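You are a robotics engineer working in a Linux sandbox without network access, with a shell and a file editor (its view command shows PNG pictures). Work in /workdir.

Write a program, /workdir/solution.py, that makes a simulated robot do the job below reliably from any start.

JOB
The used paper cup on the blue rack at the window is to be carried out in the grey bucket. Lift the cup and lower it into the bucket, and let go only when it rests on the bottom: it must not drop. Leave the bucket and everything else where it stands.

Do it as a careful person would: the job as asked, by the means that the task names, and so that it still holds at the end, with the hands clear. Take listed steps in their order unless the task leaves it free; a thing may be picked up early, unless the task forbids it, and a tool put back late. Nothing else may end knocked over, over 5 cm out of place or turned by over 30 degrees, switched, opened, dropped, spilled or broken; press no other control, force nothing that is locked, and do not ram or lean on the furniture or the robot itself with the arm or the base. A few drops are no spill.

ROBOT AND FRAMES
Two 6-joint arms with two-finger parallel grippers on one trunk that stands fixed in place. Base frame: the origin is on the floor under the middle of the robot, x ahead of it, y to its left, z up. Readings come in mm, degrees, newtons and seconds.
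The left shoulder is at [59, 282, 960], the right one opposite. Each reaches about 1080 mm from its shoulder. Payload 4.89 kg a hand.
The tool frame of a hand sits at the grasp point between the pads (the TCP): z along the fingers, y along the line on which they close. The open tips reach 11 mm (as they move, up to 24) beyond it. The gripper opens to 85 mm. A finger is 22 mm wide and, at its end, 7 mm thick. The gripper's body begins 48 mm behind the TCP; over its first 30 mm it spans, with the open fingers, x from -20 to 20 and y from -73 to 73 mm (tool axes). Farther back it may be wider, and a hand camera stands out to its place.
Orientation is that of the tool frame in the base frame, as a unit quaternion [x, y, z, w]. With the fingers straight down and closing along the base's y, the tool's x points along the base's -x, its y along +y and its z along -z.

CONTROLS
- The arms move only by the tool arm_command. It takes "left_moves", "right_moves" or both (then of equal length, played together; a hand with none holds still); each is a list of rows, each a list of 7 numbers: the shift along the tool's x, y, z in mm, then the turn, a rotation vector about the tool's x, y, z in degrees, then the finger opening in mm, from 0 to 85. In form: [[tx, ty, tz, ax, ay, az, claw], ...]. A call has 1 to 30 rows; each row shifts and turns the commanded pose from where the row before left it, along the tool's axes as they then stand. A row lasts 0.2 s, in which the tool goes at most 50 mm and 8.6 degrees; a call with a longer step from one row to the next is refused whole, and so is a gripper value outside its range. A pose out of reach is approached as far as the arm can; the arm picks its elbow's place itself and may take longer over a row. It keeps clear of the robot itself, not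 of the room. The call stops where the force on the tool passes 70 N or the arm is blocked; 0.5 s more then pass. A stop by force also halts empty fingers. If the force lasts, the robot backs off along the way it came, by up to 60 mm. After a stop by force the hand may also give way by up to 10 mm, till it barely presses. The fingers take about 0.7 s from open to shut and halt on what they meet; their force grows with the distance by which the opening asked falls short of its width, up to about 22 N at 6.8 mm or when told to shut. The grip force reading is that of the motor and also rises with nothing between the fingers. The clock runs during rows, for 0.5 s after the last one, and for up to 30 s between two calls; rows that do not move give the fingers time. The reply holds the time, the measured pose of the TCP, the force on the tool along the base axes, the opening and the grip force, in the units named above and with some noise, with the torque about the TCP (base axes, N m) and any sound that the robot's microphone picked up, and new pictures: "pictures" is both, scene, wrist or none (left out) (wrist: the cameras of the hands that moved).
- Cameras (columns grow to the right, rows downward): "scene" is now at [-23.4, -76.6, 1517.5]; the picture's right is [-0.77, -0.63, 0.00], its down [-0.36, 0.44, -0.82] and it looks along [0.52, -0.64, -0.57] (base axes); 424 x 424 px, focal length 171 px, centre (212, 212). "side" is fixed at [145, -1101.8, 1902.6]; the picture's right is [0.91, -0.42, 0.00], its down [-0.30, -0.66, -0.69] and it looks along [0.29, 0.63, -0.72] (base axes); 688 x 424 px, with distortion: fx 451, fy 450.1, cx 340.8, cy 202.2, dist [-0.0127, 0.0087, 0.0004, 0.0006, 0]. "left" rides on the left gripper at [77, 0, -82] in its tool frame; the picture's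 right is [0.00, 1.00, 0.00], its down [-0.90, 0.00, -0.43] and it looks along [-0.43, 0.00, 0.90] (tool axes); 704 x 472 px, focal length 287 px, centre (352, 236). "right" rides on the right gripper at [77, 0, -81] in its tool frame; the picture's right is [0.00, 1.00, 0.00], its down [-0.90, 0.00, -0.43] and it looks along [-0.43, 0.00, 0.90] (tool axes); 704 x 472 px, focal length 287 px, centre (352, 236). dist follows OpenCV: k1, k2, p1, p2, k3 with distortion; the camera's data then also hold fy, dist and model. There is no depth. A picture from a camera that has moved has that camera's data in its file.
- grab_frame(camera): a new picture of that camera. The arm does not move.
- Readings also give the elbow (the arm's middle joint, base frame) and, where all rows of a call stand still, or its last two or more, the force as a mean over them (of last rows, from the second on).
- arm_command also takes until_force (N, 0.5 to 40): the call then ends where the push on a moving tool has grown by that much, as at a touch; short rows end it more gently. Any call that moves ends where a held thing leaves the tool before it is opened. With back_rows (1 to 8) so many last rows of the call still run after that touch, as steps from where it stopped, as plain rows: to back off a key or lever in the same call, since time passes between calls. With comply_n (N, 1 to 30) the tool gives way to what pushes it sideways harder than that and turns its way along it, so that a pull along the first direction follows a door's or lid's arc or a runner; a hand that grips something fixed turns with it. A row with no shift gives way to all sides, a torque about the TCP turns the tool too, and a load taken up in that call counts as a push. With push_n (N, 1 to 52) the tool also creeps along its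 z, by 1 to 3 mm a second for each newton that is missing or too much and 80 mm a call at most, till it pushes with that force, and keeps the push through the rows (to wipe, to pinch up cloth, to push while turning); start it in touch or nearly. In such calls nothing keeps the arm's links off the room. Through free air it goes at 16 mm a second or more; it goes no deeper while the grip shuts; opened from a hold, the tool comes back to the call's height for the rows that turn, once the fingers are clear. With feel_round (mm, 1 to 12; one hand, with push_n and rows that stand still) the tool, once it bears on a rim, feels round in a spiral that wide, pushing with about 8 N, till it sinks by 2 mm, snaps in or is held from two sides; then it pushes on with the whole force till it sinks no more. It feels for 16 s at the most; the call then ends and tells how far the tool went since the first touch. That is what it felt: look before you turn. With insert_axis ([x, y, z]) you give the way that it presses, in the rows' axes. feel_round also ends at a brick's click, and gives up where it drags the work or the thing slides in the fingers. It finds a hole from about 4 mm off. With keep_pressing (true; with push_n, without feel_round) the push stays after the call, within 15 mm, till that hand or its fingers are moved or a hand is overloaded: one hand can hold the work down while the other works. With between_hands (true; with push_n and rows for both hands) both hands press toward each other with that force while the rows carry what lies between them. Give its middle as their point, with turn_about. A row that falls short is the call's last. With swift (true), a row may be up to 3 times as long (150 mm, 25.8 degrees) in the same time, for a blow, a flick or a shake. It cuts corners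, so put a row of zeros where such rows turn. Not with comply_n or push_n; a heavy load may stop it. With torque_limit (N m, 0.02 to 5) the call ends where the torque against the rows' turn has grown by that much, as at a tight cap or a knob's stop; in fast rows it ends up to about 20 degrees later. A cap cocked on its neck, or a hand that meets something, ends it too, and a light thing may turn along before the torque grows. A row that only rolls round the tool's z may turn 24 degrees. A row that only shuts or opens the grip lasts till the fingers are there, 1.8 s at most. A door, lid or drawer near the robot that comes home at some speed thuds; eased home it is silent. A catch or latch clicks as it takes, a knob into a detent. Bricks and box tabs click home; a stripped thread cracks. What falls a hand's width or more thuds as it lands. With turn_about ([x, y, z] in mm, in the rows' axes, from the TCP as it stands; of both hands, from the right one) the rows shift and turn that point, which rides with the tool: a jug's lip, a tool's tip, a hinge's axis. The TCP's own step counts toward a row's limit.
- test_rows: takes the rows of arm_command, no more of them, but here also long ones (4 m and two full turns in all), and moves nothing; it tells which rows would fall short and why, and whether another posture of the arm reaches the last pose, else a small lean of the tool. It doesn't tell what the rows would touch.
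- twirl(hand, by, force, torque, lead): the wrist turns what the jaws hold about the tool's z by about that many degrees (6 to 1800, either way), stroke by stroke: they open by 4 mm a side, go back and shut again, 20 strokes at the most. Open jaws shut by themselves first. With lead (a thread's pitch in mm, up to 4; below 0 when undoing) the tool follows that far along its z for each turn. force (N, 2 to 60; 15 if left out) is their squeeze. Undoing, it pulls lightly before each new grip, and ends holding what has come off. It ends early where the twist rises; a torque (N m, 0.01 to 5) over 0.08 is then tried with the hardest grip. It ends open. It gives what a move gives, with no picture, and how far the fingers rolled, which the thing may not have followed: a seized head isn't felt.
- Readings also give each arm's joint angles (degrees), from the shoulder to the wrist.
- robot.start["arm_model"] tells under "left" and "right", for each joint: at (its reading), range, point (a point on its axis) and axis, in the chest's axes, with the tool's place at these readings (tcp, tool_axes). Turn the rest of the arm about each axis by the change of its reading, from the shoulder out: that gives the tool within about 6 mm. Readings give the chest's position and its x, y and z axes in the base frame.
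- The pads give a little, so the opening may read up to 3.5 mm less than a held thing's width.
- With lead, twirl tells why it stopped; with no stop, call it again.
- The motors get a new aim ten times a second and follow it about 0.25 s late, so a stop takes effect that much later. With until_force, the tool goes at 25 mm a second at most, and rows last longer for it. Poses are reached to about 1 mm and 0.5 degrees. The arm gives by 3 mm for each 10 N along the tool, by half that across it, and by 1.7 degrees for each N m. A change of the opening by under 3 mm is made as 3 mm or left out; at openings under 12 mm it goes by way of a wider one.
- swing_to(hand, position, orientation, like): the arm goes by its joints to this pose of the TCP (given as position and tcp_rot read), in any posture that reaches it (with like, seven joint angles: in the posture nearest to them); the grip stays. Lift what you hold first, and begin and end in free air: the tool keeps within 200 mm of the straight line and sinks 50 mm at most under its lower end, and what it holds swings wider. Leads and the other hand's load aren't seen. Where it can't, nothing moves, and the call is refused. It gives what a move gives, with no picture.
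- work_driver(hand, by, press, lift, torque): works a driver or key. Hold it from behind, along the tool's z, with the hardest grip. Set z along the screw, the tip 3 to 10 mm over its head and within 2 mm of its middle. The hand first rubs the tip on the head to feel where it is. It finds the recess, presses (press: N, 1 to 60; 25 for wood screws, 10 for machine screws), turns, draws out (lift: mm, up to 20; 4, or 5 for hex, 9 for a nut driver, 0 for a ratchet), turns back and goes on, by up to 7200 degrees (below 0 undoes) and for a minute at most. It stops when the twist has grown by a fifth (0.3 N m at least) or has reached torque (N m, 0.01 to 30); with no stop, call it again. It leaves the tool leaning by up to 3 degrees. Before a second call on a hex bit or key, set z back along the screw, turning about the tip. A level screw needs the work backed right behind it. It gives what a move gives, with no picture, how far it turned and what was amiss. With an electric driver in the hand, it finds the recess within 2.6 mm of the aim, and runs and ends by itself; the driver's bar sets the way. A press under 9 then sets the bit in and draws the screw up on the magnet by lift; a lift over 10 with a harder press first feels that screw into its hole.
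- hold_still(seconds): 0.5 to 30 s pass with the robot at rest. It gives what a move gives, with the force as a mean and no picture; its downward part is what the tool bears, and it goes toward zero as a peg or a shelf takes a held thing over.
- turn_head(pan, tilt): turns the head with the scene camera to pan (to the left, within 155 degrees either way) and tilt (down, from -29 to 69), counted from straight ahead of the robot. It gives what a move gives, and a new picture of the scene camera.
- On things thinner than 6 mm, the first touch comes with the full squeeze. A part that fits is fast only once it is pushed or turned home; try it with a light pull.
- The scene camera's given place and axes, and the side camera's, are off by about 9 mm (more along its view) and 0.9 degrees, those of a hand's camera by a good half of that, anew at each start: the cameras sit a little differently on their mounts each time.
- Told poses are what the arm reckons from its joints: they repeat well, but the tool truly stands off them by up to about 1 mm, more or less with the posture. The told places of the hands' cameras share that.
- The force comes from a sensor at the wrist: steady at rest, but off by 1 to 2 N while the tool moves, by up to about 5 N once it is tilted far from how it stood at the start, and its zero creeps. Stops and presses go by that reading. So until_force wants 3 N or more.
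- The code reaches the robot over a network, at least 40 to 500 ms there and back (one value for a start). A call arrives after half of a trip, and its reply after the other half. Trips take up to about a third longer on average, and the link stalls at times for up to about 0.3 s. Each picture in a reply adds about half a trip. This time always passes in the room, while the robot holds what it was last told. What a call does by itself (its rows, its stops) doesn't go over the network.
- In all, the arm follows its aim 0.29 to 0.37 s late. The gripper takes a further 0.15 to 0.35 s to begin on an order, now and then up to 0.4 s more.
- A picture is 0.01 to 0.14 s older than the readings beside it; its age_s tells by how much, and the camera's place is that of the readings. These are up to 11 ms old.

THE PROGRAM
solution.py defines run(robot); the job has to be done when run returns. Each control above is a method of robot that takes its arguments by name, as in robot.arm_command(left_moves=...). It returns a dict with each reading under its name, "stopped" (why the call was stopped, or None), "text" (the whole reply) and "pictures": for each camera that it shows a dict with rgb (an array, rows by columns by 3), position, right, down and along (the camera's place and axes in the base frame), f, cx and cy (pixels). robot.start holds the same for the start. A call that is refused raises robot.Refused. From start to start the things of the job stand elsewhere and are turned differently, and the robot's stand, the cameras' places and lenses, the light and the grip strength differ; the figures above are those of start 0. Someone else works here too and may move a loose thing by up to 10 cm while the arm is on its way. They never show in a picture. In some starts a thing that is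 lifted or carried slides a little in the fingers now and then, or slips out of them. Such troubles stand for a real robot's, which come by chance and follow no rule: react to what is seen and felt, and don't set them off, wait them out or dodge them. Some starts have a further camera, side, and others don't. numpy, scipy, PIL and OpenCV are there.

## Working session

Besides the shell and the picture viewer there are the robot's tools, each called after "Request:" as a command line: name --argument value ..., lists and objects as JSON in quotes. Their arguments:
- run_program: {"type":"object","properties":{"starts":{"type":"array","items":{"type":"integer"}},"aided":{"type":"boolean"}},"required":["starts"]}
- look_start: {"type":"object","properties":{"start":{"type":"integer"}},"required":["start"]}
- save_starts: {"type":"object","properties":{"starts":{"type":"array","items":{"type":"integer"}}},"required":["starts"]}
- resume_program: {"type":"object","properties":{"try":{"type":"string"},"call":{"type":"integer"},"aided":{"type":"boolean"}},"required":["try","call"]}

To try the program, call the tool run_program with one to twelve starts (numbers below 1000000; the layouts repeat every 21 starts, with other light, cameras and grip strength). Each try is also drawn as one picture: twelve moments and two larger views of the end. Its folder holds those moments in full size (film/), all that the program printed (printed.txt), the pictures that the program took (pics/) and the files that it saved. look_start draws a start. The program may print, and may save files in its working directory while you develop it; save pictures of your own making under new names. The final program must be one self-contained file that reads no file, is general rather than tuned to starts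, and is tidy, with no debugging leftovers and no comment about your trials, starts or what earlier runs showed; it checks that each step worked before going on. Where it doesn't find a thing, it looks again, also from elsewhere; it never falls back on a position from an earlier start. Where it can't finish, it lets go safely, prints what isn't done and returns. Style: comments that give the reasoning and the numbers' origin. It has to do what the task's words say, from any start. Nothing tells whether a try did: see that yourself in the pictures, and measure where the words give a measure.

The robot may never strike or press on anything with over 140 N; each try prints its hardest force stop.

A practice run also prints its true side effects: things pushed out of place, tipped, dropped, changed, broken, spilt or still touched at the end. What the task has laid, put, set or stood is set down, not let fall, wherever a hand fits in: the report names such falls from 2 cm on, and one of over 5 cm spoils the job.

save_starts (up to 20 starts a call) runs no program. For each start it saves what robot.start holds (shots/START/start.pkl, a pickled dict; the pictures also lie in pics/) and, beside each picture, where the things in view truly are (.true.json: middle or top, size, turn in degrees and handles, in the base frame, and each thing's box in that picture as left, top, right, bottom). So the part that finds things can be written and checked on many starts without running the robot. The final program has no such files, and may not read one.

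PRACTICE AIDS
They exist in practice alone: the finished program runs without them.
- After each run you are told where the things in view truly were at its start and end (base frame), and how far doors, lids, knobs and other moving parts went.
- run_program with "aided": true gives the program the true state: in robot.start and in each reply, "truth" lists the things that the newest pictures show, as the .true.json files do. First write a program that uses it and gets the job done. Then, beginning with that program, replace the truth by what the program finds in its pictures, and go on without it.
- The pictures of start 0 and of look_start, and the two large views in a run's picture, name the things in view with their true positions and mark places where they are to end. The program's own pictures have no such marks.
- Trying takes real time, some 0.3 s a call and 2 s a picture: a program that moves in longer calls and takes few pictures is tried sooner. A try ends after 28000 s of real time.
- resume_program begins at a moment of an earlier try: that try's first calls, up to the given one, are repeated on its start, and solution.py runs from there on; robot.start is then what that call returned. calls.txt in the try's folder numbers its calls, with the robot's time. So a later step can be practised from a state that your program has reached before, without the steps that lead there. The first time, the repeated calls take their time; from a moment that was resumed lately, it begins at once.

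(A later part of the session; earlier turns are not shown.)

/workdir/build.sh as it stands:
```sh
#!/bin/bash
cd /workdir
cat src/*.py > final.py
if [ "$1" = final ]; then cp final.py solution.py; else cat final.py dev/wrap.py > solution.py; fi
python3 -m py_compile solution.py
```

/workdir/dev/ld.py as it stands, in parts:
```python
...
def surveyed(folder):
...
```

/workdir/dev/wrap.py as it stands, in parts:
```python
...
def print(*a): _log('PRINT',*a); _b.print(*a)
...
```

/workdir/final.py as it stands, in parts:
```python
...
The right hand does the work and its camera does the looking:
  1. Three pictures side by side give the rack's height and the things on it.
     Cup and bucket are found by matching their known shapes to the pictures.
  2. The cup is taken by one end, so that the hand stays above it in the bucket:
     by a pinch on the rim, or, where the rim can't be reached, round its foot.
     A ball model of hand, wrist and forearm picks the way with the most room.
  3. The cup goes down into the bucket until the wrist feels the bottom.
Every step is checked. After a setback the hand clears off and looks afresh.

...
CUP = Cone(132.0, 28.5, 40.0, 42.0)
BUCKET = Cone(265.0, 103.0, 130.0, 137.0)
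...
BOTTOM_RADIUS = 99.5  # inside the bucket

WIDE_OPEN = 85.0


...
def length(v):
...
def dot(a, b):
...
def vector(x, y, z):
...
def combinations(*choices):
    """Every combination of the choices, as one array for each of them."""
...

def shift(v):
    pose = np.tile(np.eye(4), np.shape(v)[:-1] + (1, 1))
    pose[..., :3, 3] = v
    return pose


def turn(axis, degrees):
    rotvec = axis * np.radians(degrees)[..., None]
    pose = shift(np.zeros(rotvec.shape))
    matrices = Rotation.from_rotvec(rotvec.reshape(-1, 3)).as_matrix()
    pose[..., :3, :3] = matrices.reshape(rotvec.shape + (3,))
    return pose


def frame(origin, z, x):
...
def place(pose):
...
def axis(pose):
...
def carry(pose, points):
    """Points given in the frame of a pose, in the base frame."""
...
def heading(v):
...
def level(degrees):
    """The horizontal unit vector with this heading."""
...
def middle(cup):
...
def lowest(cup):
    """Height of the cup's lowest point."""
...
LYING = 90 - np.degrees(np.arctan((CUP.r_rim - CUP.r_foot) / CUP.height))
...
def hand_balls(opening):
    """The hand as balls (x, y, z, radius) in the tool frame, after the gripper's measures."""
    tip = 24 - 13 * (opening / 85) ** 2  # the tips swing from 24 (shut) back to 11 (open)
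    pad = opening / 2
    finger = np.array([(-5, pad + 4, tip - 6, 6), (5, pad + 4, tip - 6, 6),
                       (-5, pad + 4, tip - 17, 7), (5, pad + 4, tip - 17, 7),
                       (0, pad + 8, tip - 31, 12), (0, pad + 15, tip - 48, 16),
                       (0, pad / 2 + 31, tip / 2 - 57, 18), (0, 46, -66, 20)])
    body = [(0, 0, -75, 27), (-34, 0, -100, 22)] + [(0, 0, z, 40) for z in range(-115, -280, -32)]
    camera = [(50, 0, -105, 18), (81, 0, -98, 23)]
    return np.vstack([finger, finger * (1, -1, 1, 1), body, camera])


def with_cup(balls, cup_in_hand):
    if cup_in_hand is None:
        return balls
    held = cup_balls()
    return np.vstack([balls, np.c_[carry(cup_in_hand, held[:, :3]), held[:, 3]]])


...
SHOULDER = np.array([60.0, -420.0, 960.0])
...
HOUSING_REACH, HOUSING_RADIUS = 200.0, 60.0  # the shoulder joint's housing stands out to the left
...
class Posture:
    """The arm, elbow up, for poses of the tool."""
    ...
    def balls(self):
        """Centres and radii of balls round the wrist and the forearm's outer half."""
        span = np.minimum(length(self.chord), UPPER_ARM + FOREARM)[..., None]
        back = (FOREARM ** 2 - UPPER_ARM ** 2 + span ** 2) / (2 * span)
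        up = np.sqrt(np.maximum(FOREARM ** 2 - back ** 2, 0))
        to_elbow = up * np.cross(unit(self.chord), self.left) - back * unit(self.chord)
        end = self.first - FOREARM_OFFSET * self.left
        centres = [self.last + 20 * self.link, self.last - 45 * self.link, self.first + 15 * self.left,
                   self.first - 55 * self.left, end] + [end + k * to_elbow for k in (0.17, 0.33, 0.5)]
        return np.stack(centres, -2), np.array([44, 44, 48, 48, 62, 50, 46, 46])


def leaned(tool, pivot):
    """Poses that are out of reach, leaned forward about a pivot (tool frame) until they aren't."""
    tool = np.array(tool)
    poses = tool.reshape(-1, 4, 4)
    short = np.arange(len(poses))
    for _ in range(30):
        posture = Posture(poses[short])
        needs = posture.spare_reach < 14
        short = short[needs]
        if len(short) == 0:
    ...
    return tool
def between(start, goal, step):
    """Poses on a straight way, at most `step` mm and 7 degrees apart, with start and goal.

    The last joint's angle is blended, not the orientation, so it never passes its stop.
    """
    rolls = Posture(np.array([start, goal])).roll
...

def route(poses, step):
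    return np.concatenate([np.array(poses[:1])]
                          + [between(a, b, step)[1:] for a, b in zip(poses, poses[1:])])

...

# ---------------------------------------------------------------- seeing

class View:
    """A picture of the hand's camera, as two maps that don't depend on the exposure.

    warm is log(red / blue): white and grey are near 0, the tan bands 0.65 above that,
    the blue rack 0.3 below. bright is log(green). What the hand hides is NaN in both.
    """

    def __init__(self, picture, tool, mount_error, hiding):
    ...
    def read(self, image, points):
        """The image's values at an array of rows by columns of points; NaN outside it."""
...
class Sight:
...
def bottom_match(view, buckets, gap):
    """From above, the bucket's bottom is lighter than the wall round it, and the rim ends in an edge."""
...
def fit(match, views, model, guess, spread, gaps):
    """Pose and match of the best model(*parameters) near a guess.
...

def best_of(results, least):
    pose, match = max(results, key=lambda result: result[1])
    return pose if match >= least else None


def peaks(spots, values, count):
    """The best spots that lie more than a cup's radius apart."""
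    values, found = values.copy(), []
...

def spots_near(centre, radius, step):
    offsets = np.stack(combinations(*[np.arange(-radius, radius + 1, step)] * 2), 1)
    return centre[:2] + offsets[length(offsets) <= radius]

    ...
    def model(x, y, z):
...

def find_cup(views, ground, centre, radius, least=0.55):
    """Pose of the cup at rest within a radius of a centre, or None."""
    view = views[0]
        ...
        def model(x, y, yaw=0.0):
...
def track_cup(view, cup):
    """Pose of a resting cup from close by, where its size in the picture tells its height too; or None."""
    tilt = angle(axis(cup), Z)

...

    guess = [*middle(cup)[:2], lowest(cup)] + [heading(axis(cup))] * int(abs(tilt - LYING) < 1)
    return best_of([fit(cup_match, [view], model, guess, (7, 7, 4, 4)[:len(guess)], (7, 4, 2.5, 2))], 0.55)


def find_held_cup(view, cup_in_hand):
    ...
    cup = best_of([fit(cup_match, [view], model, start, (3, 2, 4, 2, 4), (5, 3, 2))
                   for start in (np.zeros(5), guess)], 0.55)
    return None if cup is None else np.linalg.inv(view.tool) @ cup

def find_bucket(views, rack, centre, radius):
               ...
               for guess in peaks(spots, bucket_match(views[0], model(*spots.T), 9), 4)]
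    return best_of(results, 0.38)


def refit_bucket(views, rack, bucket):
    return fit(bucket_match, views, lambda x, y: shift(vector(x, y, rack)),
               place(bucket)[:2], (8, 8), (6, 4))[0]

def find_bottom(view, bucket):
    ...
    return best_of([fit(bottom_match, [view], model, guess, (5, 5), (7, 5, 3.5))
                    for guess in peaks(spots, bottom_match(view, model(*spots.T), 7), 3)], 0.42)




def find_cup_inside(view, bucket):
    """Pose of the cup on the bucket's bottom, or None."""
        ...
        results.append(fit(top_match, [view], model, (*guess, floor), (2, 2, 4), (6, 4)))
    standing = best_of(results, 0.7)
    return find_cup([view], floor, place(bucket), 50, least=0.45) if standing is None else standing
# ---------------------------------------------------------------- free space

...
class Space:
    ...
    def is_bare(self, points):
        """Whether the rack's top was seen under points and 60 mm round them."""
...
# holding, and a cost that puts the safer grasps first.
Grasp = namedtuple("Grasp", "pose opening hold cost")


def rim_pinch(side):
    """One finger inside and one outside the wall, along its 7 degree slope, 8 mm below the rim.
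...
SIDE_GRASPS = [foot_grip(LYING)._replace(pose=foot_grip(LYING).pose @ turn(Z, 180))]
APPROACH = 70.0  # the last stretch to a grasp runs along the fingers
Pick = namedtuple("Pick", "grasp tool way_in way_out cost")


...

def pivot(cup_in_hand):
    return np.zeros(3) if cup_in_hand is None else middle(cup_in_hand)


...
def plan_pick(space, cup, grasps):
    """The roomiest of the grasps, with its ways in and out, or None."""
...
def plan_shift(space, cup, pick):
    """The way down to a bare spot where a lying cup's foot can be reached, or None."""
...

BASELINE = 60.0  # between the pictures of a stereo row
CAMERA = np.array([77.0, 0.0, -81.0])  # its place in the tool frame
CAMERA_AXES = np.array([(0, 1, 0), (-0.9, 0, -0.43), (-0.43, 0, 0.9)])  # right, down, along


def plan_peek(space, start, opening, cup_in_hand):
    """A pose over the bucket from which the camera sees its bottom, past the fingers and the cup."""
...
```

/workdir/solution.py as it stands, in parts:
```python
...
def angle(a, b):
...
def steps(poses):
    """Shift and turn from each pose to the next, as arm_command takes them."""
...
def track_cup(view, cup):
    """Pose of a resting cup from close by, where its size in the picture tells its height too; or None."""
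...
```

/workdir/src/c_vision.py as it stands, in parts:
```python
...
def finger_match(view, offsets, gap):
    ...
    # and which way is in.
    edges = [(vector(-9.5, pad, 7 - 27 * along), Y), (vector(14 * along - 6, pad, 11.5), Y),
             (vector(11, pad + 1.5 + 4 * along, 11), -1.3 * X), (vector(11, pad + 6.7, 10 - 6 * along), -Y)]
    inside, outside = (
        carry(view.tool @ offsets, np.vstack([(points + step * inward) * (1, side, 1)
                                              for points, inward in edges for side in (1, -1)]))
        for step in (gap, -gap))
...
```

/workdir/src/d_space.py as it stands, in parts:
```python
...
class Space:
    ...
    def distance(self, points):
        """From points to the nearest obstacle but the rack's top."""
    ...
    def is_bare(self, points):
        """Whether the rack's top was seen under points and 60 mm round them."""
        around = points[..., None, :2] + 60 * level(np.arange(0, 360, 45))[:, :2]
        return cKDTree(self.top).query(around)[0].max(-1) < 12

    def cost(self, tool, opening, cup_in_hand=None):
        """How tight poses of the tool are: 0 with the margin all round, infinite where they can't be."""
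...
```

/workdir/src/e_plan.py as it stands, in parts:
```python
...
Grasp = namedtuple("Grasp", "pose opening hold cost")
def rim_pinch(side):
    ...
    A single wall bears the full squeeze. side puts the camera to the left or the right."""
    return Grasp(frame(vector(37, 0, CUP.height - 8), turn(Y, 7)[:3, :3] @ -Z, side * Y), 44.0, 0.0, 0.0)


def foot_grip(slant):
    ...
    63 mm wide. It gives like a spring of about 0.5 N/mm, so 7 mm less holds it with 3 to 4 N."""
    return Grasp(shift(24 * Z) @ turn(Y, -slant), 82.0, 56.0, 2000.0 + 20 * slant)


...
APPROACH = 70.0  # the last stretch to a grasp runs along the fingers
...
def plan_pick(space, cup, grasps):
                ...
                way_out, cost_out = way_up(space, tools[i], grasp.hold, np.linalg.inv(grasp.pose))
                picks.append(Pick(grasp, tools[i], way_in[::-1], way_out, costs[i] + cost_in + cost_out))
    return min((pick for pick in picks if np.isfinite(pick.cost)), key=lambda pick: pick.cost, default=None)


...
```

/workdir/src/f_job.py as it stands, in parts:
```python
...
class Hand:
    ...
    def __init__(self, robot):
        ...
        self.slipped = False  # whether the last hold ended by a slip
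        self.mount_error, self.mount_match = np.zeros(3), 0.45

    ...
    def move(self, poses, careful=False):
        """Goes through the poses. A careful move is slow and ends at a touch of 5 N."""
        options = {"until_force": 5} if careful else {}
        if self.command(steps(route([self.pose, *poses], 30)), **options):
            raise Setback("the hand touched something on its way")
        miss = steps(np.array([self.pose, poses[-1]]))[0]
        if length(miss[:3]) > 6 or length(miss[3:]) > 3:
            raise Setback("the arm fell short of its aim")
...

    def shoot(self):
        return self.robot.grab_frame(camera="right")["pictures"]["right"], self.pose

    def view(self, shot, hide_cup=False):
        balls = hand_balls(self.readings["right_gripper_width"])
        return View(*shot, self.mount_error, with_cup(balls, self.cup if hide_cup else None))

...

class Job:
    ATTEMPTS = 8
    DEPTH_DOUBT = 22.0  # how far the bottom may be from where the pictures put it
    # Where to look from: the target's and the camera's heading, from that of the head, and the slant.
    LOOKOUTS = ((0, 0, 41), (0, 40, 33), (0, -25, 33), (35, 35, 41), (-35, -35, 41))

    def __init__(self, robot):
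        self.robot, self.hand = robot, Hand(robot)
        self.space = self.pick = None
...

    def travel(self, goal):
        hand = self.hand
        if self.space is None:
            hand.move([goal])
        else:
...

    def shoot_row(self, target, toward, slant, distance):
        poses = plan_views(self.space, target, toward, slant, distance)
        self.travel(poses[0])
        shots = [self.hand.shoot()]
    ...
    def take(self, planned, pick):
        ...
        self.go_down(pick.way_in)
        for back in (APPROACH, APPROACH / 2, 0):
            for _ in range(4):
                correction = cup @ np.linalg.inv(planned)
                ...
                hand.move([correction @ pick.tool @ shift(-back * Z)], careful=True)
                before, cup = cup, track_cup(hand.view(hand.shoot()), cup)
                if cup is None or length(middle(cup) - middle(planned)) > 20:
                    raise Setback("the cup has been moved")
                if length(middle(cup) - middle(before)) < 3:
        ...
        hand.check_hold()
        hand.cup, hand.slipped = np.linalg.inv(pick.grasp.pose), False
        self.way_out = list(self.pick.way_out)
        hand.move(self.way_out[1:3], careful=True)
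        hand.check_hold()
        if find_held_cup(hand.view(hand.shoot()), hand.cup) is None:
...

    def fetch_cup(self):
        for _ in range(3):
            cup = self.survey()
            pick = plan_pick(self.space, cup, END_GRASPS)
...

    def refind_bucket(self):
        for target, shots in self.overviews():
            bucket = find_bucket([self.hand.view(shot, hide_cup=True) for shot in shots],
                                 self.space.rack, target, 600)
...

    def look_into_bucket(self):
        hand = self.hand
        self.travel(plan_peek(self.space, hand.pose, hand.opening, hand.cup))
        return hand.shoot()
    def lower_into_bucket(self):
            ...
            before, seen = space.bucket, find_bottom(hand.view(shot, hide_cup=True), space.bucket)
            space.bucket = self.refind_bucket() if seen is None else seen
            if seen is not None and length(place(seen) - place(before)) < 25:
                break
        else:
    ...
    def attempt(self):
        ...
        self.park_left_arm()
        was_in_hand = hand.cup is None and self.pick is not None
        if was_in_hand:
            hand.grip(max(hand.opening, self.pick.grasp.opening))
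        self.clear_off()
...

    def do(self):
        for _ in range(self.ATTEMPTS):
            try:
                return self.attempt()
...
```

```bash
cd /workdir && ls shots/0 shots/0/pics | head -30; grep -il "goal" shots/*/pics/*.true.json start0/pics/* 2>/dev/null | head; python3 - <<'E'
import json,glob
for s in (0,1,19):
    for f in sorted(glob.glob(f'/workdir/shots/{s}/pics/*scene.true.json')):
        d=json.load(open(f));print(s,json.dumps(d)[:900])
E
```

```text
shots/0:
pics
start.pkl

shots/0/pics:
000_left.json
000_left.png
000_left.true.json
000_right.json
000_right.png
000_right.true.json
000_scene.json
000_scene.png
000_scene.true.json
000_side.json
000_side.png
000_side.true.json
0 {"time_s": 0.0, "things": [{"name": "paper cup", "centre": [448.0, -416.0, 1005.0], "size": [85.0, 83.0, 132.0], "yaw": 21.0, "tilt": 84, "foot_top_z": [953.0, 1058.0], "box": [165, 219, 193, 252]}, {"name": "bucket", "centre": [441.0, -686.0, 1102.0], "size": [280.0, 276.0, 265.0], "yaw": 61.0, "tilt": 0, "foot_top_z": [970.0, 1235.0], "box": [187, 160, 248, 228]}, {"name": "oil filter", "centre": [706.0, -15.0, 1018.0], "size": [78.0, 78.0, 97.0], "yaw": -135.0, "tilt": 0, "foot_top_z": [970.0, 1067.0], "box": [27, 246, 66, 278]}]}
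1 {"time_s": 0.0, "things": [{"name": "paper cup", "centre": [593.0, -9.0, 1036.0], "size": [85.0, 83.0, 132.0], "yaw": 176.0, "tilt": 0, "foot_top_z": [970.0, 1102.0], "box": [151, 221, 175, 258]}, {"name": "bucket", "centre": [691.0, -230.0, 1102.0], "size": [280.0, 276.0, 265.0], "yaw": -171.0, "tilt": 0, "foot_top_z": [970.0, 1235.0], "box": [178, 166, 247, 244]}, {"name": "bucket handle", "centre": [670.0, -99.0, 1208.0], "handles": [[668.0, -86.0, 1207.0]], "moves": "turns", "axis": [-0.99, -0.16, 0.0], "pivot": [691.0, -230.0, 1215.0], "now": 93.0, "shut_open": [93.0, -93.0], "box": [173, 182, 231, 201]}]}
19 {"time_s": 0.0, "things": [{"name": "paper cup", "centre": [508.0, 280.0, 1036.0], "size": [85.0, 83.0, 132.0], "yaw": 31.0, "tilt": 0, "foot_top_z": [970.0, 1102.0], "box": [114, 204, 145, 245]}, {"name": "bucket", "centre": [695.0, -129.0, 1102.0], "size": [280.0, 276.0, 265.0], "yaw": 26.0, "tilt": 0, "foot_top_z": [970.0, 1235.0], "box": [210, 136, 291, 224]}]}
```

```bash
cd /workdir && python3 - <<'E'
import cv2,numpy as np
ims=[cv2.imread(f'runs/{r}/film.png')[600:,660:1260] for r in ('017_start12','017_start17','014_start1','014_start5','015_start11','017_start126')]
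cv2.imwrite('/tmp/a.png',np.vstack([np.hstack(ims[:3]),np.hstack(ims[3:])]))
E
```

```text
(no output)
```

View /tmp/a.png

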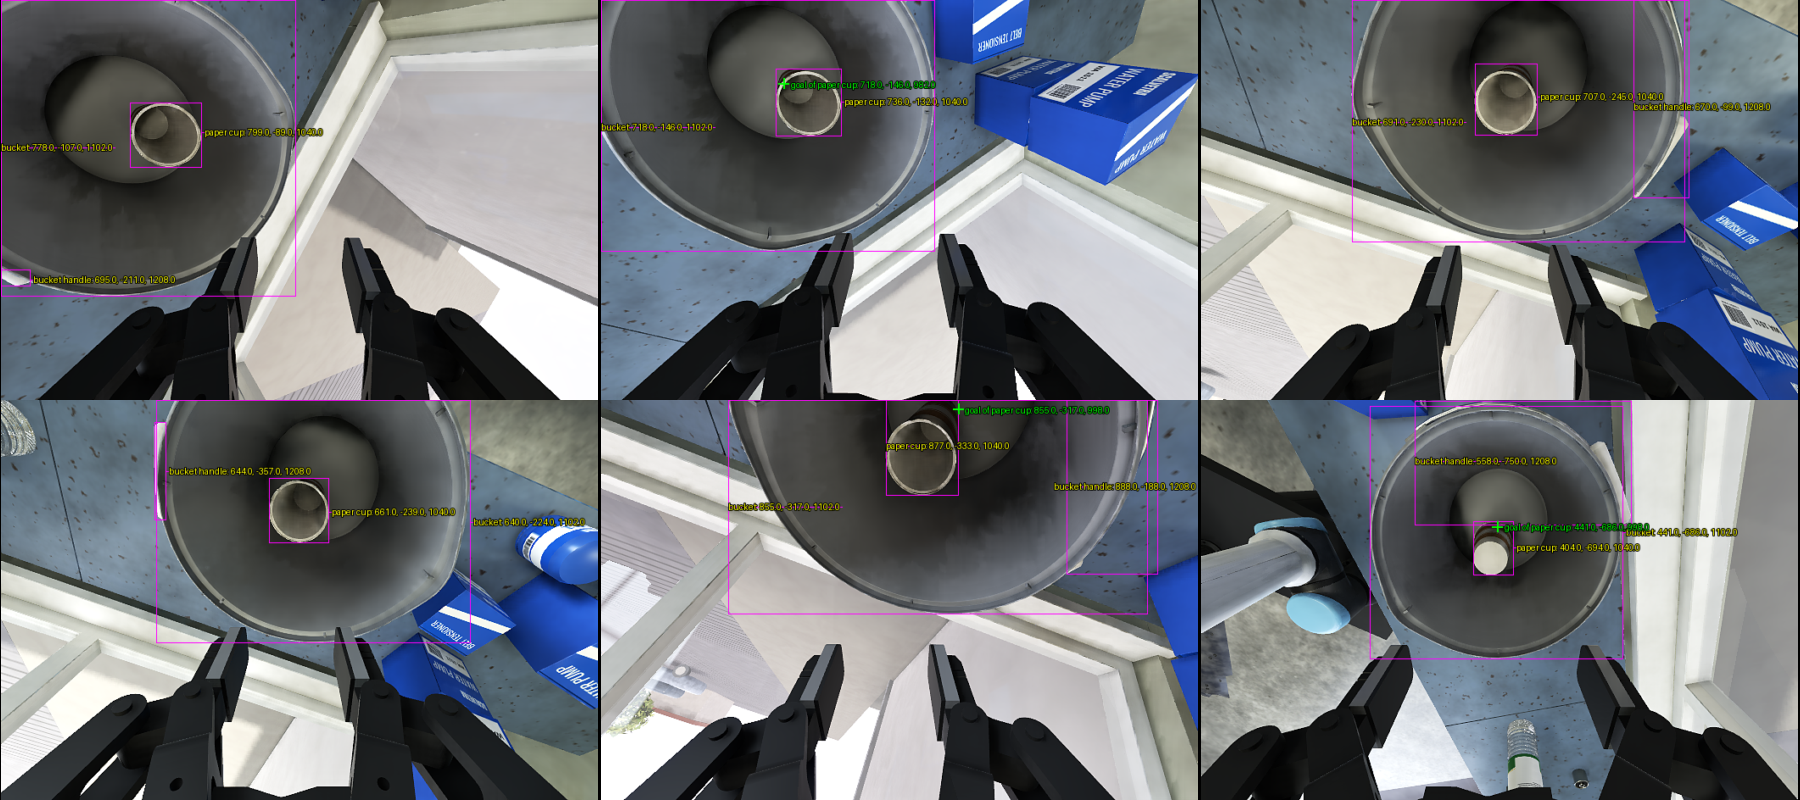

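```bash
cd /workdir && cat > /tmp/t18.py <<'E'
import glob,re,numpy as np
for f in sorted(glob.glob('/workdir/runs/01[3-7]_start*/log.txt')):
    t=open(f).read()
    if 'has been moved' not in t: continue
    t=t[:t.rindex('has been moved')+1500]
    c=[tuple(map(float,m)) for m in re.findall(r"'paper cup', \[([-\d.]+), ([-\d.]+), 1036",t)]
    b=np.array(list(map(float,re.findall(r"'bucket', \[([-\d.]+), ([-\d.]+)",t)[0])))
    d=np.array(c[-1])-c[0]
    print(f.split('/')[3],c[0],c[-1],round(np.hypot(*d)),'to bucket',round(np.hypot(*(c[0]-b))),round(np.hypot(*(c[-1]-b))),re.findall(r'plan_pick.*?cost (\d+)',open(f).read()))
E
python3 /tmp/t18.py
cat > /tmp/t19.py <<'E'
exec(open('/workdir/dev/ld.py').read())
for f in ('017_start63','017_start105','017_start126','017_start147','017_start168'):
    j,cup=surveyed('/workdir/runs/'+f);sp=j.space
    s=plan_pick(sp,cup,SIDE_GRASPS)
    g=np.stack(combinations(np.arange(150,750,20.),np.arange(-700,-100,20.),[0.]),1)
    w=None if s is None else plan_shift(sp,cup,s)
    print(f,None if s is None else (round(s.cost),axis(s.tool)*100),sp.is_bare(g).sum(),None if w is None else (middle(w[-1]@np.linalg.inv(s.grasp.pose)),heading(axis(w[-1]@np.linalg.inv(s.grasp.pose)))))
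E
python3 /tmp/t19.py
```

```text
014_start2 (603.0, 201.0) (595.0, 123.0) 78 to bucket 325 250 ['132', '5']
014_start3 (565.0, 84.0) (582.0, -14.0) 99 to bucket 357 292 ['1', '2']
014_start6 (556.0, 116.0) (602.0, 45.0) 85 to bucket 283 205 ['3', '50']
014_start7 (576.0, 65.0) (565.0, 0.0) 66 to bucket 324 273 ['3', '4']
014_start8 (505.0, 222.0) (547.0, 153.0) 81 to bucket 432 351 ['5', '1']
015_start16 (556.0, 1.0) (600.0, -42.0) 62 to bucket 383 322 ['4', '1']
017_start19 (508.0, 280.0) (548.0, 246.0) 52 to bucket 450 403 ['29', '29']
017_start63 (3959, array([  6.8, -19.1, -97.9])) 43 None
017_start105 (3948, array([  6.7, -19.1, -97.9])) 23 None
017_start126 (3968, array([  6.9, -19. , -97.9])) 56 (array([ 329.9, -534.6, 1001.4]), np.float64(-110.05548295530208))
017_start147 (3956, array([  6.9, -19. , -97.9])) 48 None
017_start168 (3947, array([  6.6, -19.1, -97.9])) 47 (array([ 327.7, -536.2, 1001.9]), np.float64(-110.87004152343364))
```

```bash
cd /workdir && python3 - <<'E'
p='src/d_space.py';s=open(p).read()
s=s.replace('''        """Whether the rack's top was seen under points and 60 mm round them."""
        around = points[..., None, :2] + 60 * level(np.arange(0, 360, 45))[:, :2]
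        return cKDTree(self.top).query(around)[0].max(-1) < 12
''','''        """Whether the rack's top was seen half a cup's length round points.
        Plain paint leaves holes in the stereo, so gaps of 30 mm are bridged."""
        around = points[..., None, :2] + CUP.height / 2 * level(np.arange(0, 360, 45))[:, :2]
        on_rack = dot(points - SHOULDER, self.edge_normal) > self.edge_distance + CUP.height / 2
        return on_rack & (cKDTree(self.top).query(around)[0].max(-1) < 30)
''')
open(p,'w').write(s)
E
python3 /tmp/t19.py; python3 /tmp/t17.py 0 21 42
```

```text
017_start63 (3959, array([  6.8, -19.1, -97.9])) 101 (array([ 329.1, -455.7,  998.3]), np.float64(-110.51068747733578))
017_start105 (3948, array([  6.7, -19.1, -97.9])) 41 (array([ 371.5, -417. , 1005.4]), np.float64(-90.6230790102154))
017_start126 (3968, array([  6.9, -19. , -97.9])) 96 (array([ 329.9, -454.6, 1001.4]), np.float64(-110.05548295530208))
017_start147 (3956, array([  6.9, -19. , -97.9])) 101 (array([ 372.9, -415.6, 1004.3]), np.float64(-90.16175165108027))
017_start168 (3947, array([  6.6, -19.1, -97.9])) 102 (array([ 367.7, -416.2, 1001.9]), np.float64(-90.87004152343361))
3_start0 [ 453. -418.]  - - - - 3174 3091 - - - - - NONE(100,90,gap6,side False) NONE(100,135,gap44,side True) 2976 - - -
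_start21 [ 454. -419.]  3629 - - - 3044 - - 4397 - - - - 3410 3019 - - -
_start42 [ 440. -416.]  3267 - - - 2977 3004 3099 3563 - - - NONE(100,90,gap13,side False) 3277 2960 3221 - -
```

```bash
cd /workdir && cp -r src src_bak_017 && python3 - <<'E'
def edit(p,*pairs):
    s=open(p).read()
    for a,b in pairs:
        assert s.count(a)==1,(p,a,s.count(a))
        s=s.replace(a,b)
    open(p,'w').write(s)

edit('src/a_base.py',
('''  1. Three pictures side by side give the rack's height and the things on it.
     Cup and bucket are found by matching their known shapes to the pictures.
''','''  1. Three pictures side by side give the rack's height and the things on it.
     Cup and bucket are found by matching their shapes and colours to the pictures.
'''),
('''  3. The cup goes down into the bucket until the wrist feels the bottom.
''','''  3. The cup goes down into the bucket until the wrist feels the bottom. Only then
     do the fingers open; a last look from above shows that the cup is there.
'''),
('''WIDE_OPEN = 85.0
''','''# The hand, from the robot's description: the full opening, and in the tool frame the
# camera's place and its axes (the picture's right, its down, and the line of sight).
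WIDE_OPEN = 85.0
CAMERA = np.array([77.0, 0.0, -81.0])
CAMERA_AXES = np.array([(0, 1, 0), (-0.9, 0, -0.43), (-0.43, 0, 0.9)])
'''),
('''def shift(v):
    pose''','''def shift(v):
    """The pose that moves by a vector."""
    pose'''),
('''def turn(axis, degrees):
    rotvec = axis * np.radians(degrees)[..., None]
''','''def turn(about, degrees):
    """The pose that turns about a unit vector."""
    rotvec = about * np.radians(degrees)[..., None]
'''),
('''def with_cup(balls, cup_in_hand):
''','''def with_cup(balls, cup_in_hand):
    """The hand's balls together with those of the cup, if it holds one."""
'''),
('''    """The hand as balls (x, y, z, radius) in the tool frame, after the gripper's measures."""
''','''    """The hand as balls (x, y, z, radius) in the tool frame, after the gripper's measures.
    The last two are the camera."""
'''),
)

edit('src/b_arm.py',
('''        centres = [self.last + 20 * self.link, self.last - 45 * self.link, self.first + 15 * self.left,
                   self.first - 55 * self.left, end] + [end + k * to_elbow for k in (0.17, 0.33, 0.5)]
''','''        centres = [self.last + 20 * self.link, self.last - 45 * self.link,
                   self.first + 15 * self.left, self.first - 55 * self.left,
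                   *(end + part * to_elbow for part in (0, 0.17, 0.33, 0.5))]
'''),
('''        needs = posture.spare_reach < 14
''','''        needs = posture.spare_reach < 14  # twice the 6 mm that the arm model may be off, and a little
'''),
('''    """Poses on a straight way, at most `step` mm and 7 degrees apart, with start and goal.

    The last joint's angle is blended, not the orientation, so it never passes its stop.
''','''    """Poses on a straight way, with start and goal, at most `step` mm and 7 degrees apart.

    A row may turn by 8.6. The last joint's angle is blended, not the orientation,
    so that the joint never passes its stop.
'''),
('''def route(poses, step):
''','''def route(poses, step):
    """Straight ways from each pose to the next, joined up."""
'''),
)

edit('src/c_vision.py',
('''def best_of(results, least):
''','''def best_of(results, least):
    """The pose with the best match, or None if that is under the least.

    A model on the right thing matches about twice as well as on a look-alike,
    so each search sets its least between the two.
    """
'''),
('''def spots_near(centre, radius, step):
''','''def spots_near(centre, radius, step):
    """A grid of x, y within a circle."""
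'''),
('''    """Pose of a resting cup from close by, where its size in the picture tells its height too; or None."""
''','''    """Pose of a resting cup from close by, where its size tells its height too; or None."""
'''),
('''    guess = [*middle(cup)[:2], lowest(cup)] + [heading(axis(cup))] * int(abs(tilt - LYING) < 1)
    return best_of([fit(cup_match, [view], model, guess, (7, 7, 4, 4)[:len(guess)], (7, 4, 2.5, 2))], 0.55)
''','''    guess, spread = [*middle(cup)[:2], lowest(cup)], [7, 7, 4]
    if abs(tilt - LYING) < 1:
        guess, spread = guess + [heading(axis(cup))], spread + [4]
    return best_of([fit(cup_match, [view], model, guess, spread, (7, 4, 2.5, 2))], CUP_SEEN)
'''),
('''def find_cup(views, ground, centre, radius, least=0.55):
''','''def find_cup(views, ground, centre, radius, least=CUP_SEEN):
'''),
('''                   for start in (np.zeros(5), guess)], 0.55)
''','''                   for start in (np.zeros(5), guess)], CUP_SEEN)
'''),
('''    return best_of(results, 0.38)
''','''    return best_of(results, BUCKET_SEEN)
'''),
('''bottom_match(view, model(*spots.T), 7), 3)], 0.42)




''','''bottom_match(view, model(*spots.T), 7), 3)], BOTTOM_SEEN)


'''),
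('''    standing = best_of(results, 0.7)
    return find_cup([view], floor, place(bucket), 50, least=0.45) if standing is None else standing
''','''    cup = best_of(results, TOP_SEEN)
    return find_cup([view], floor, place(bucket), 50, SHADED_CUP_SEEN) if cup is None else cup
'''),
('''def refit_bucket(views, rack, bucket):
''','''def refit_bucket(views, rack, bucket):
    """The bucket's pose made more exact by further views and a better height of the rack."""
'''),
('''# ---------------------------------------------------------------- seeing

''','''# ---------------------------------------------------------------- seeing

# The least share of a model's edges that has to show for a thing to count as seen. The cup
# and its light top stand out clearly; grey on blue, or anything in the bucket's shade, less so.
CUP_SEEN, TOP_SEEN = 0.55, 0.7
BUCKET_SEEN, BOTTOM_SEEN, SHADED_CUP_SEEN, FINGERS_SEEN = 0.38, 0.42, 0.45, 0.45


'''),
('''    """The pose with the best match, or None if that is under the least.

    A model on the right thing matches about twice as well as on a look-alike,
    so each search sets its least between the two.
    """
''','''    """The pose with the best match, or None if that is under the least."""
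'''),
)

edit('src/e_plan.py',
('''BASELINE = 60.0  # between the pictures of a stereo row
CAMERA = np.array([77.0, 0.0, -81.0])  # its place in the tool frame
CAMERA_AXES = np.array([(0, 1, 0), (-0.9, 0, -0.43), (-0.43, 0, 0.9)])  # right, down, along


''',''),
('''APPROACH = 70.0  # the last stretch to a grasp runs along the fingers
Pick = namedtuple("Pick", "grasp tool way_in way_out cost")
''','''APPROACH = 70.0  # the last stretch to a grasp runs along the fingers
BASELINE = 60.0  # between the pictures of a row: a pixel is then about 5 mm of depth at the cup
'''),
('''Grasp = namedtuple("Grasp", "pose opening hold cost")
''','''Grasp = namedtuple("Grasp", "pose opening hold cost")
# A grasp put to use: the tool's pose in the room, and its ways down from free air and back up.
Pick = namedtuple("Pick", "grasp tool way_in way_out cost")
'''),
('''def pivot(cup_in_hand):
''','''def pivot(cup_in_hand):
    """The point that keeps its place when the hand leans: the held cup's middle, else the TCP."""
'''),
)
edit('src/f_job.py',
("self.mount_error, self.mount_match = np.zeros(3), 0.45","self.mount_error, self.mount_match = np.zeros(3), FINGERS_SEEN"),
)
E
./build.sh final; awk 'length>105{print FILENAME":"FNR": "length": "$0}' src/*.py; python3 -m pyflakes final.py 2>&1 | head
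```

```text
src/c_vision.py:159: 110:     on, off = (view.read(view.bright, carry(cups, ring * r + Z * height)) for r in (radius - 2, radius + gap))
src/c_vision.py:169: 108:              (vector(11, pad + 1.5 + 4 * along, 11), -1.3 * X), (vector(11, pad + 6.7, 10 - 6 * along), -Y)]
src/d_space.py:42: 106:     _, index, counts = np.unique(np.round(points / cell), axis=0, return_inverse=True, return_counts=True)
src/d_space.py:66: 108:         points = points[(length(offset) > HOUSING_REACH + 30) & ((offset[:, 0] > 150) | (offset[:, 1] < 0))]
src/d_space.py:70: 108:         other = (above > 25) & (above < 500) & (length((points - place(bucket))[:, :2]) > BUCKET.r_rim + 40)
src/d_space.py:73: 108:             other &= (length(in_cup[:, :2]) > CUP.r_rim + 10) | (np.abs(in_cup[:, 2]) > CUP.height / 2 + 15)
src/d_space.py:90: 106:         wall = np.hypot(r - np.interp(on_wall, (0, BUCKET.height), (BOTTOM_RADIUS + 2, BUCKET.r_top - 1)),
src/d_space.py:115: 107:         at_edge = self.edge_distance - HOUSING_REACH * dot(posture.left, self.edge_normal) - HOUSING_RADIUS
src/d_space.py:121: 111:             room = np.concatenate([room, self.distance(carry(tool @ cup_in_hand, cup[:, :3])) - cup[:, 3]], -1)
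src/e_plan.py:56: 108:     costs = sum(space.cost(tools @ shift(-back * Z), grasp.opening) for back in (0, APPROACH / 2, APPROACH))
src/e_plan.py:71: 108:     return min((pick for pick in picks if np.isfinite(pick.cost)), key=lambda pick: pick.cost, default=None)
src/e_plan.py:83: 109:     upended = np.linalg.inv(frame(np.tile(centre, (len(down), 1)), -down, np.tile(sideways, (len(down), 1))))
src/e_plan.py:125: 113:     best = np.argmin(1e6 * blocked + [np.minimum(cost, 1e5).max() for cost in costs] + 50 * np.arange(len(ways)))
src/e_plan.py:131: 106:     yaw, pitch, sway = combinations(np.arange(0, 360, 30), np.arange(-30, 31, 15), np.arange(-30, 31, 10))
src/e_plan.py:133: 106:     tools = leaned(shift(above) @ turn(Z, yaw) @ turn(Y, 180 + pitch) @ turn(X, sway), pivot(cup_in_hand))
src/e_plan.py:135: 108:     rays = carry(np.linalg.inv(tools) @ space.bucket, BOTTOM_RADIUS * level(np.arange(0, 360, 15))) - CAMERA
src/e_plan.py:170: 111:         costs += space.cost(rows, WIDE_OPEN).max(1) + 3 * np.maximum(45 - space.distance(sight_line).min(1), 0)
src/f_job.py:147: 108:         """Finds rack, bucket and cup roughly: the cup's pose, the points seen, and a view of the bucket."""
python3.13: No module named pyflakes
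```

```bash
cd /workdir && python3 - <<'E'
def edit(p,*pairs):
    s=open(p).read()
    for a,b in pairs:
        assert s.count(a)==1,(p,a,s.count(a))
        s=s.replace(a,b)
    open(p,'w').write(s)
edit('src/c_vision.py',
('''    on, off = (view.read(view.bright, carry(cups, ring * r + Z * height)) for r in (radius - 2, radius + gap))
''','''    on, off = (view.read(view.bright, carry(cups, ring * r + Z * height))
               for r in (radius - 2, radius + gap))
'''),
('''    edges = [(vector(-9.5, pad, 7 - 27 * along), Y), (vector(14 * along - 6, pad, 11.5), Y),
             (vector(11, pad + 1.5 + 4 * along, 11), -1.3 * X), (vector(11, pad + 6.7, 10 - 6 * along), -Y)]
''','''    edges = [(vector(-9.5, pad, 7 - 27 * along), Y),
             (vector(14 * along - 6, pad, 11.5), Y),
             (vector(11, pad + 1.5 + 4 * along, 11), -1.3 * X),
             (vector(11, pad + 6.7, 10 - 6 * along), -Y)]
'''))
edit('src/d_space.py',
('''    _, index, counts = np.unique(np.round(points / cell), axis=0, return_inverse=True, return_counts=True)
''','''    cells = np.round(points / cell)
    _, index, counts = np.unique(cells, axis=0, return_inverse=True, return_counts=True)
'''),
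('''        points = points[(length(offset) > HOUSING_REACH + 30) & ((offset[:, 0] > 150) | (offset[:, 1] < 0))]
''','''        off_trunk = (offset[:, 0] > 150) | (offset[:, 1] < 0)
        points = points[off_trunk & (length(offset) > HOUSING_REACH + 30)]
'''),
('''        other = (above > 25) & (above < 500) & (length((points - place(bucket))[:, :2]) > BUCKET.r_rim + 40)
''','''        # Bucket and cup are known better by their models than by their points.
        off_bucket = length((points - place(bucket))[:, :2]) > BUCKET.r_rim + 40
        other = off_bucket & (above > 25) & (above < 500)
'''),
('''            other &= (length(in_cup[:, :2]) > CUP.r_rim + 10) | (np.abs(in_cup[:, 2]) > CUP.height / 2 + 15)
''','''            other &= ((length(in_cup[:, :2]) > CUP.r_rim + 10)
                      | (np.abs(in_cup[:, 2]) > CUP.height / 2 + 15))
'''),
('''        wall = np.hypot(r - np.interp(on_wall, (0, BUCKET.height), (BOTTOM_RADIUS + 2, BUCKET.r_top - 1)),
                        h - on_wall) - 2
''','''        r_wall = np.interp(on_wall, (0, BUCKET.height), (BOTTOM_RADIUS + 2, BUCKET.r_top - 1))
        wall = np.hypot(r - r_wall, h - on_wall) - 2
'''),
('''        at_edge = self.edge_distance - HOUSING_REACH * dot(posture.left, self.edge_normal) - HOUSING_RADIUS
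        ease = np.minimum(posture.ease(), at_edge - 10)
''','''        housing = HOUSING_REACH * dot(posture.left, self.edge_normal) + HOUSING_RADIUS
        ease = np.minimum(posture.ease(), self.edge_distance - housing - 10)
'''),
('''            room = np.concatenate([room, self.distance(carry(tool @ cup_in_hand, cup[:, :3])) - cup[:, 3]], -1)
''','''            cup_room = self.distance(carry(tool @ cup_in_hand, cup[:, :3])) - cup[:, 3]
            room = np.concatenate([room, cup_room], -1)
'''))
edit('src/e_plan.py',
('''    costs = sum(space.cost(tools @ shift(-back * Z), grasp.opening) for back in (0, APPROACH / 2, APPROACH))
    # Other things being equal, the wrist should turn little.
    return tools, costs / 3 + grasp.cost + np.abs(Posture(tools).roll)
''','''    costs = np.mean([space.cost(tools @ shift(-back * Z), grasp.opening) for back in STAGES], 0)
    # Other things being equal, the wrist should turn little.
    return tools, costs + grasp.cost + np.abs(Posture(tools).roll)
'''),
('''APPROACH = 70.0  # the last stretch to a grasp runs along the fingers
''','''APPROACH = 70.0  # the last stretch to a grasp runs along the fingers
STAGES = (APPROACH, APPROACH / 2, 0)  # at these distances from the grasp the hand stops and looks
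'''),
('''                picks.append(Pick(grasp, tools[i], way_in[::-1], way_out, costs[i] + cost_in + cost_out))
    return min((pick for pick in picks if np.isfinite(pick.cost)), key=lambda pick: pick.cost, default=None)
''','''                cost = costs[i] + cost_in + cost_out
                if np.isfinite(cost):
                    picks.append(Pick(grasp, tools[i], way_in[::-1], way_out, cost))
    return min(picks, key=lambda pick: pick.cost, default=None)
'''),
('''    upended = np.linalg.inv(frame(np.tile(centre, (len(down), 1)), -down, np.tile(sideways, (len(down), 1))))
''','''    upended = np.linalg.inv(frame(*np.broadcast_arrays(centre, -down, sideways)))
'''),
('''    best = np.argmin(1e6 * blocked + [np.minimum(cost, 1e5).max() for cost in costs] + 50 * np.arange(len(ways)))
''','''    tightest = np.array([np.minimum(cost, 1e5).max() for cost in costs])
    # The fewest blocked poses come first, then the most room, then the shortest detour.
    best = np.argmin(1e6 * blocked + tightest + 50 * np.arange(len(ways)))
'''),
('''    yaw, pitch, sway = combinations(np.arange(0, 360, 30), np.arange(-30, 31, 15), np.arange(-30, 31, 10))
    above = place(space.bucket) + (BUCKET.height + CUP.height + 50) * Z
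    tools = leaned(shift(above) @ turn(Z, yaw) @ turn(Y, 180 + pitch) @ turn(X, sway), pivot(cup_in_hand))
''','''    yaw, pitch, sway = combinations(range(0, 360, 30), range(-30, 31, 15), range(-30, 31, 10))
    above = shift(place(space.bucket) + (BUCKET.height + CUP.height + 50) * Z)
    tools = leaned(above @ turn(Z, yaw) @ turn(Y, 180 + pitch) @ turn(X, sway), pivot(cup_in_hand))
'''),
('''    rays = carry(np.linalg.inv(tools) @ space.bucket, BOTTOM_RADIUS * level(np.arange(0, 360, 15))) - CAMERA
''','''    edge = BOTTOM_RADIUS * level(np.arange(0, 360, 15))
    rays = carry(np.linalg.inv(tools) @ space.bucket, edge) - CAMERA
'''),
('''        costs += space.cost(rows, WIDE_OPEN).max(1) + 3 * np.maximum(45 - space.distance(sight_line).min(1), 0)
''','''        # What comes nearer to the line of sight than a cup's radius hides a part of it.
        hidden = np.maximum(45 - space.distance(sight_line).min(1), 0)
        costs += space.cost(rows, WIDE_OPEN).max(1) + 3 * hidden
'''),
('''    return Grasp(frame(vector(37, 0, CUP.height - 8), turn(Y, 7)[:3, :3] @ -Z, side * Y), 44.0, 0.0, 0.0)
''','''    pose = frame(vector(37, 0, CUP.height - 8), -axis(turn(Y, 7)), side * Y)
    return Grasp(pose, opening=44.0, hold=0.0, cost=0.0)
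'''),
('''    return Grasp(shift(24 * Z) @ turn(Y, -slant), 82.0, 56.0, 2000.0 + 20 * slant)
''','''    pose = shift(24 * Z) @ turn(Y, -slant)
    return Grasp(pose, opening=82.0, hold=56.0, cost=2000.0 + 20 * slant)
'''),
)
edit('src/f_job.py',
('''        """Finds rack, bucket and cup roughly: the cup's pose, the points seen, and a view of the bucket."""
''','''        """Finds rack, bucket and cup roughly. Returns the cup, the points and a view of the bucket."""
'''),
('''        for back in (APPROACH, APPROACH / 2, 0):
''','''        for back in STAGES:
'''),
)
E
./build.sh final; awk 'length>105{print FILENAME":"FNR": "length": "$0}' src/*.py; cat src/f_job.py | sed -n 1,400p | head -5; python3 /tmp/t19.py
```

```text
# ---------------------------------------------------------------- acting

def measured(readings, side):
    pose = shift(np.array(readings[side + "_position"], float))
    pose[:3, :3] = Rotation.from_quat(readings[side + "_tcp_rot"]).as_matrix()
017_start63 (3959, array([  6.8, -19.1, -97.9])) 101 (array([ 329.1, -455.7,  998.3]), np.float64(-110.51068747733578))
017_start105 (3948, array([  6.7, -19.1, -97.9])) 41 (array([ 371.5, -417. , 1005.4]), np.float64(-90.6230790102154))
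017_start126 (3968, array([  6.9, -19. , -97.9])) 96 (array([ 329.9, -454.6, 1001.4]), np.float64(-110.05548295530208))
017_start147 (3956, array([  6.9, -19. , -97.9])) 101 (array([ 372.9, -415.6, 1004.3]), np.float64(-90.16175165108027))
017_start168 (3947, array([  6.6, -19.1, -97.9])) 102 (array([ 367.7, -416.2, 1001.9]), np.float64(-90.87004152343361))
```

```bash
cd /workdir && python3 - <<'E'
def edit(p,*pairs):
    s=open(p).read()
    for a,b in pairs:
        assert s.count(a)==1,(p,a,s.count(a))
        s=s.replace(a,b)
    open(p,'w').write(s)
edit('src/f_job.py',
('''def measured(readings, side):
''','''def measured(readings, side):
    """The pose of a hand's tool in a reply of the robot."""
'''),
('''        """Goes through the poses. A careful move is slow and ends at a touch of 5 N."""
''','''        """Goes through the poses. A careful move is slow and ends at a touch of 5 N,
        well above the 2 N that the sensor is off in motion."""
'''),
('''        miss = steps(np.array([self.pose, poses[-1]]))[0]
''','''        # Poses are reached to about 1 mm and 0.5 degrees; six times that is a real miss.
        miss = steps(np.array([self.pose, poses[-1]]))[0]
'''),
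('''    def shoot(self):
''','''    def shoot(self):
        """A shot: a new picture, and the tool's pose with it."""
'''),
('''    def view(self, shot, hide_cup=False):
''','''    def view(self, shot, hide_cup=False):
        """The view of a shot, without the fingers and, if asked, without the held cup."""
'''),
('''class Job:
    ATTEMPTS = 8
    DEPTH_DOUBT = 22.0  # how far the bottom may be from where the pictures put it
    # Where to look from: the target's and the camera's heading, from that of the head, and the slant.
''','''class Job:
    """The steps of the job, and what is known of the room so far."""

    ATTEMPTS = 8
    DEPTH_DOUBT = 22.0  # twice the 11 mm that rack and held cup together may be seen amiss
    # The head faces the work at the start. Each lookout: the target's and the camera's
    # heading, counted from the head's, and the camera's slant from the vertical.
'''),
('''    def travel(self, goal):
        hand = self.hand
''','''    def travel(self, goal):
        """Through free air. Until the room is mapped, the hand only moves high above the rack."""
        hand = self.hand
'''),
('''    def shoot_row(self, target, toward, slant, distance):
''','''    def shoot_row(self, target, toward, slant, distance):
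        """Three shots of a target, side by side."""
'''),
('''                before, cup = cup, track_cup(hand.view(hand.shoot()), cup)
''','''                before, cup = cup, track_cup(hand.view(hand.shoot()), cup)
                # A shift that uses up most of the margin needs a new plan, a smaller one is followed.
'''),
('''        hand.cup, hand.slipped = np.linalg.inv(pick.grasp.pose), False
        self.way_out = list(self.pick.way_out)
''','''        hand.cup, hand.slipped = np.linalg.inv(pick.grasp.pose), False
        # The hold is checked again after a short lift, where the cup can still be put back.
        self.way_out = list(self.pick.way_out)
'''),
('''    def fetch_cup(self):
''','''    def fetch_cup(self):
        """Finds the cup and lifts it by one of its ends."""
'''),
('''    def refind_bucket(self):
''','''    def refind_bucket(self):
        """Looks for the bucket from afar, past the held cup."""
'''),
('''    def look_into_bucket(self):
''','''    def look_into_bucket(self):
        """A shot from above the bucket."""
'''),
('''            space.bucket = self.refind_bucket() if seen is None else seen
''','''            space.bucket = self.refind_bucket() if seen is None else seen
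            # A bucket that isn't where it was is looked at again from right above.
'''),
('''        was_in_hand = hand.cup is None and self.pick is not None
        if was_in_hand:
''','''        # A cup that has left the hand may be on the rack, or in the bucket already.
        was_in_hand = hand.cup is None and self.pick is not None
        if was_in_hand:
'''),
('''    def do(self):
''','''    def do(self):
        """Tries until the job is done. Else it puts a held cup back where it took it, and gives up."""
'''),
)
E
./build.sh; cat >> solution.py <<'E'
_pp=plan_pick;_n=[0]
def plan_pick(space,cup,grasps):
    _n[0]+=1
    return None if _n[0]==1 and angle(axis(cup),Z)>40 else _pp(space,cup,grasps)
_pd=plan_descent
def plan_descent(space,c,o):
    return None if o<60 else _pd(space,c,o)
E
awk 'length>105{print FILENAME":"FNR": "length": "$0}' src/*.py
```

```text
(no output)
```

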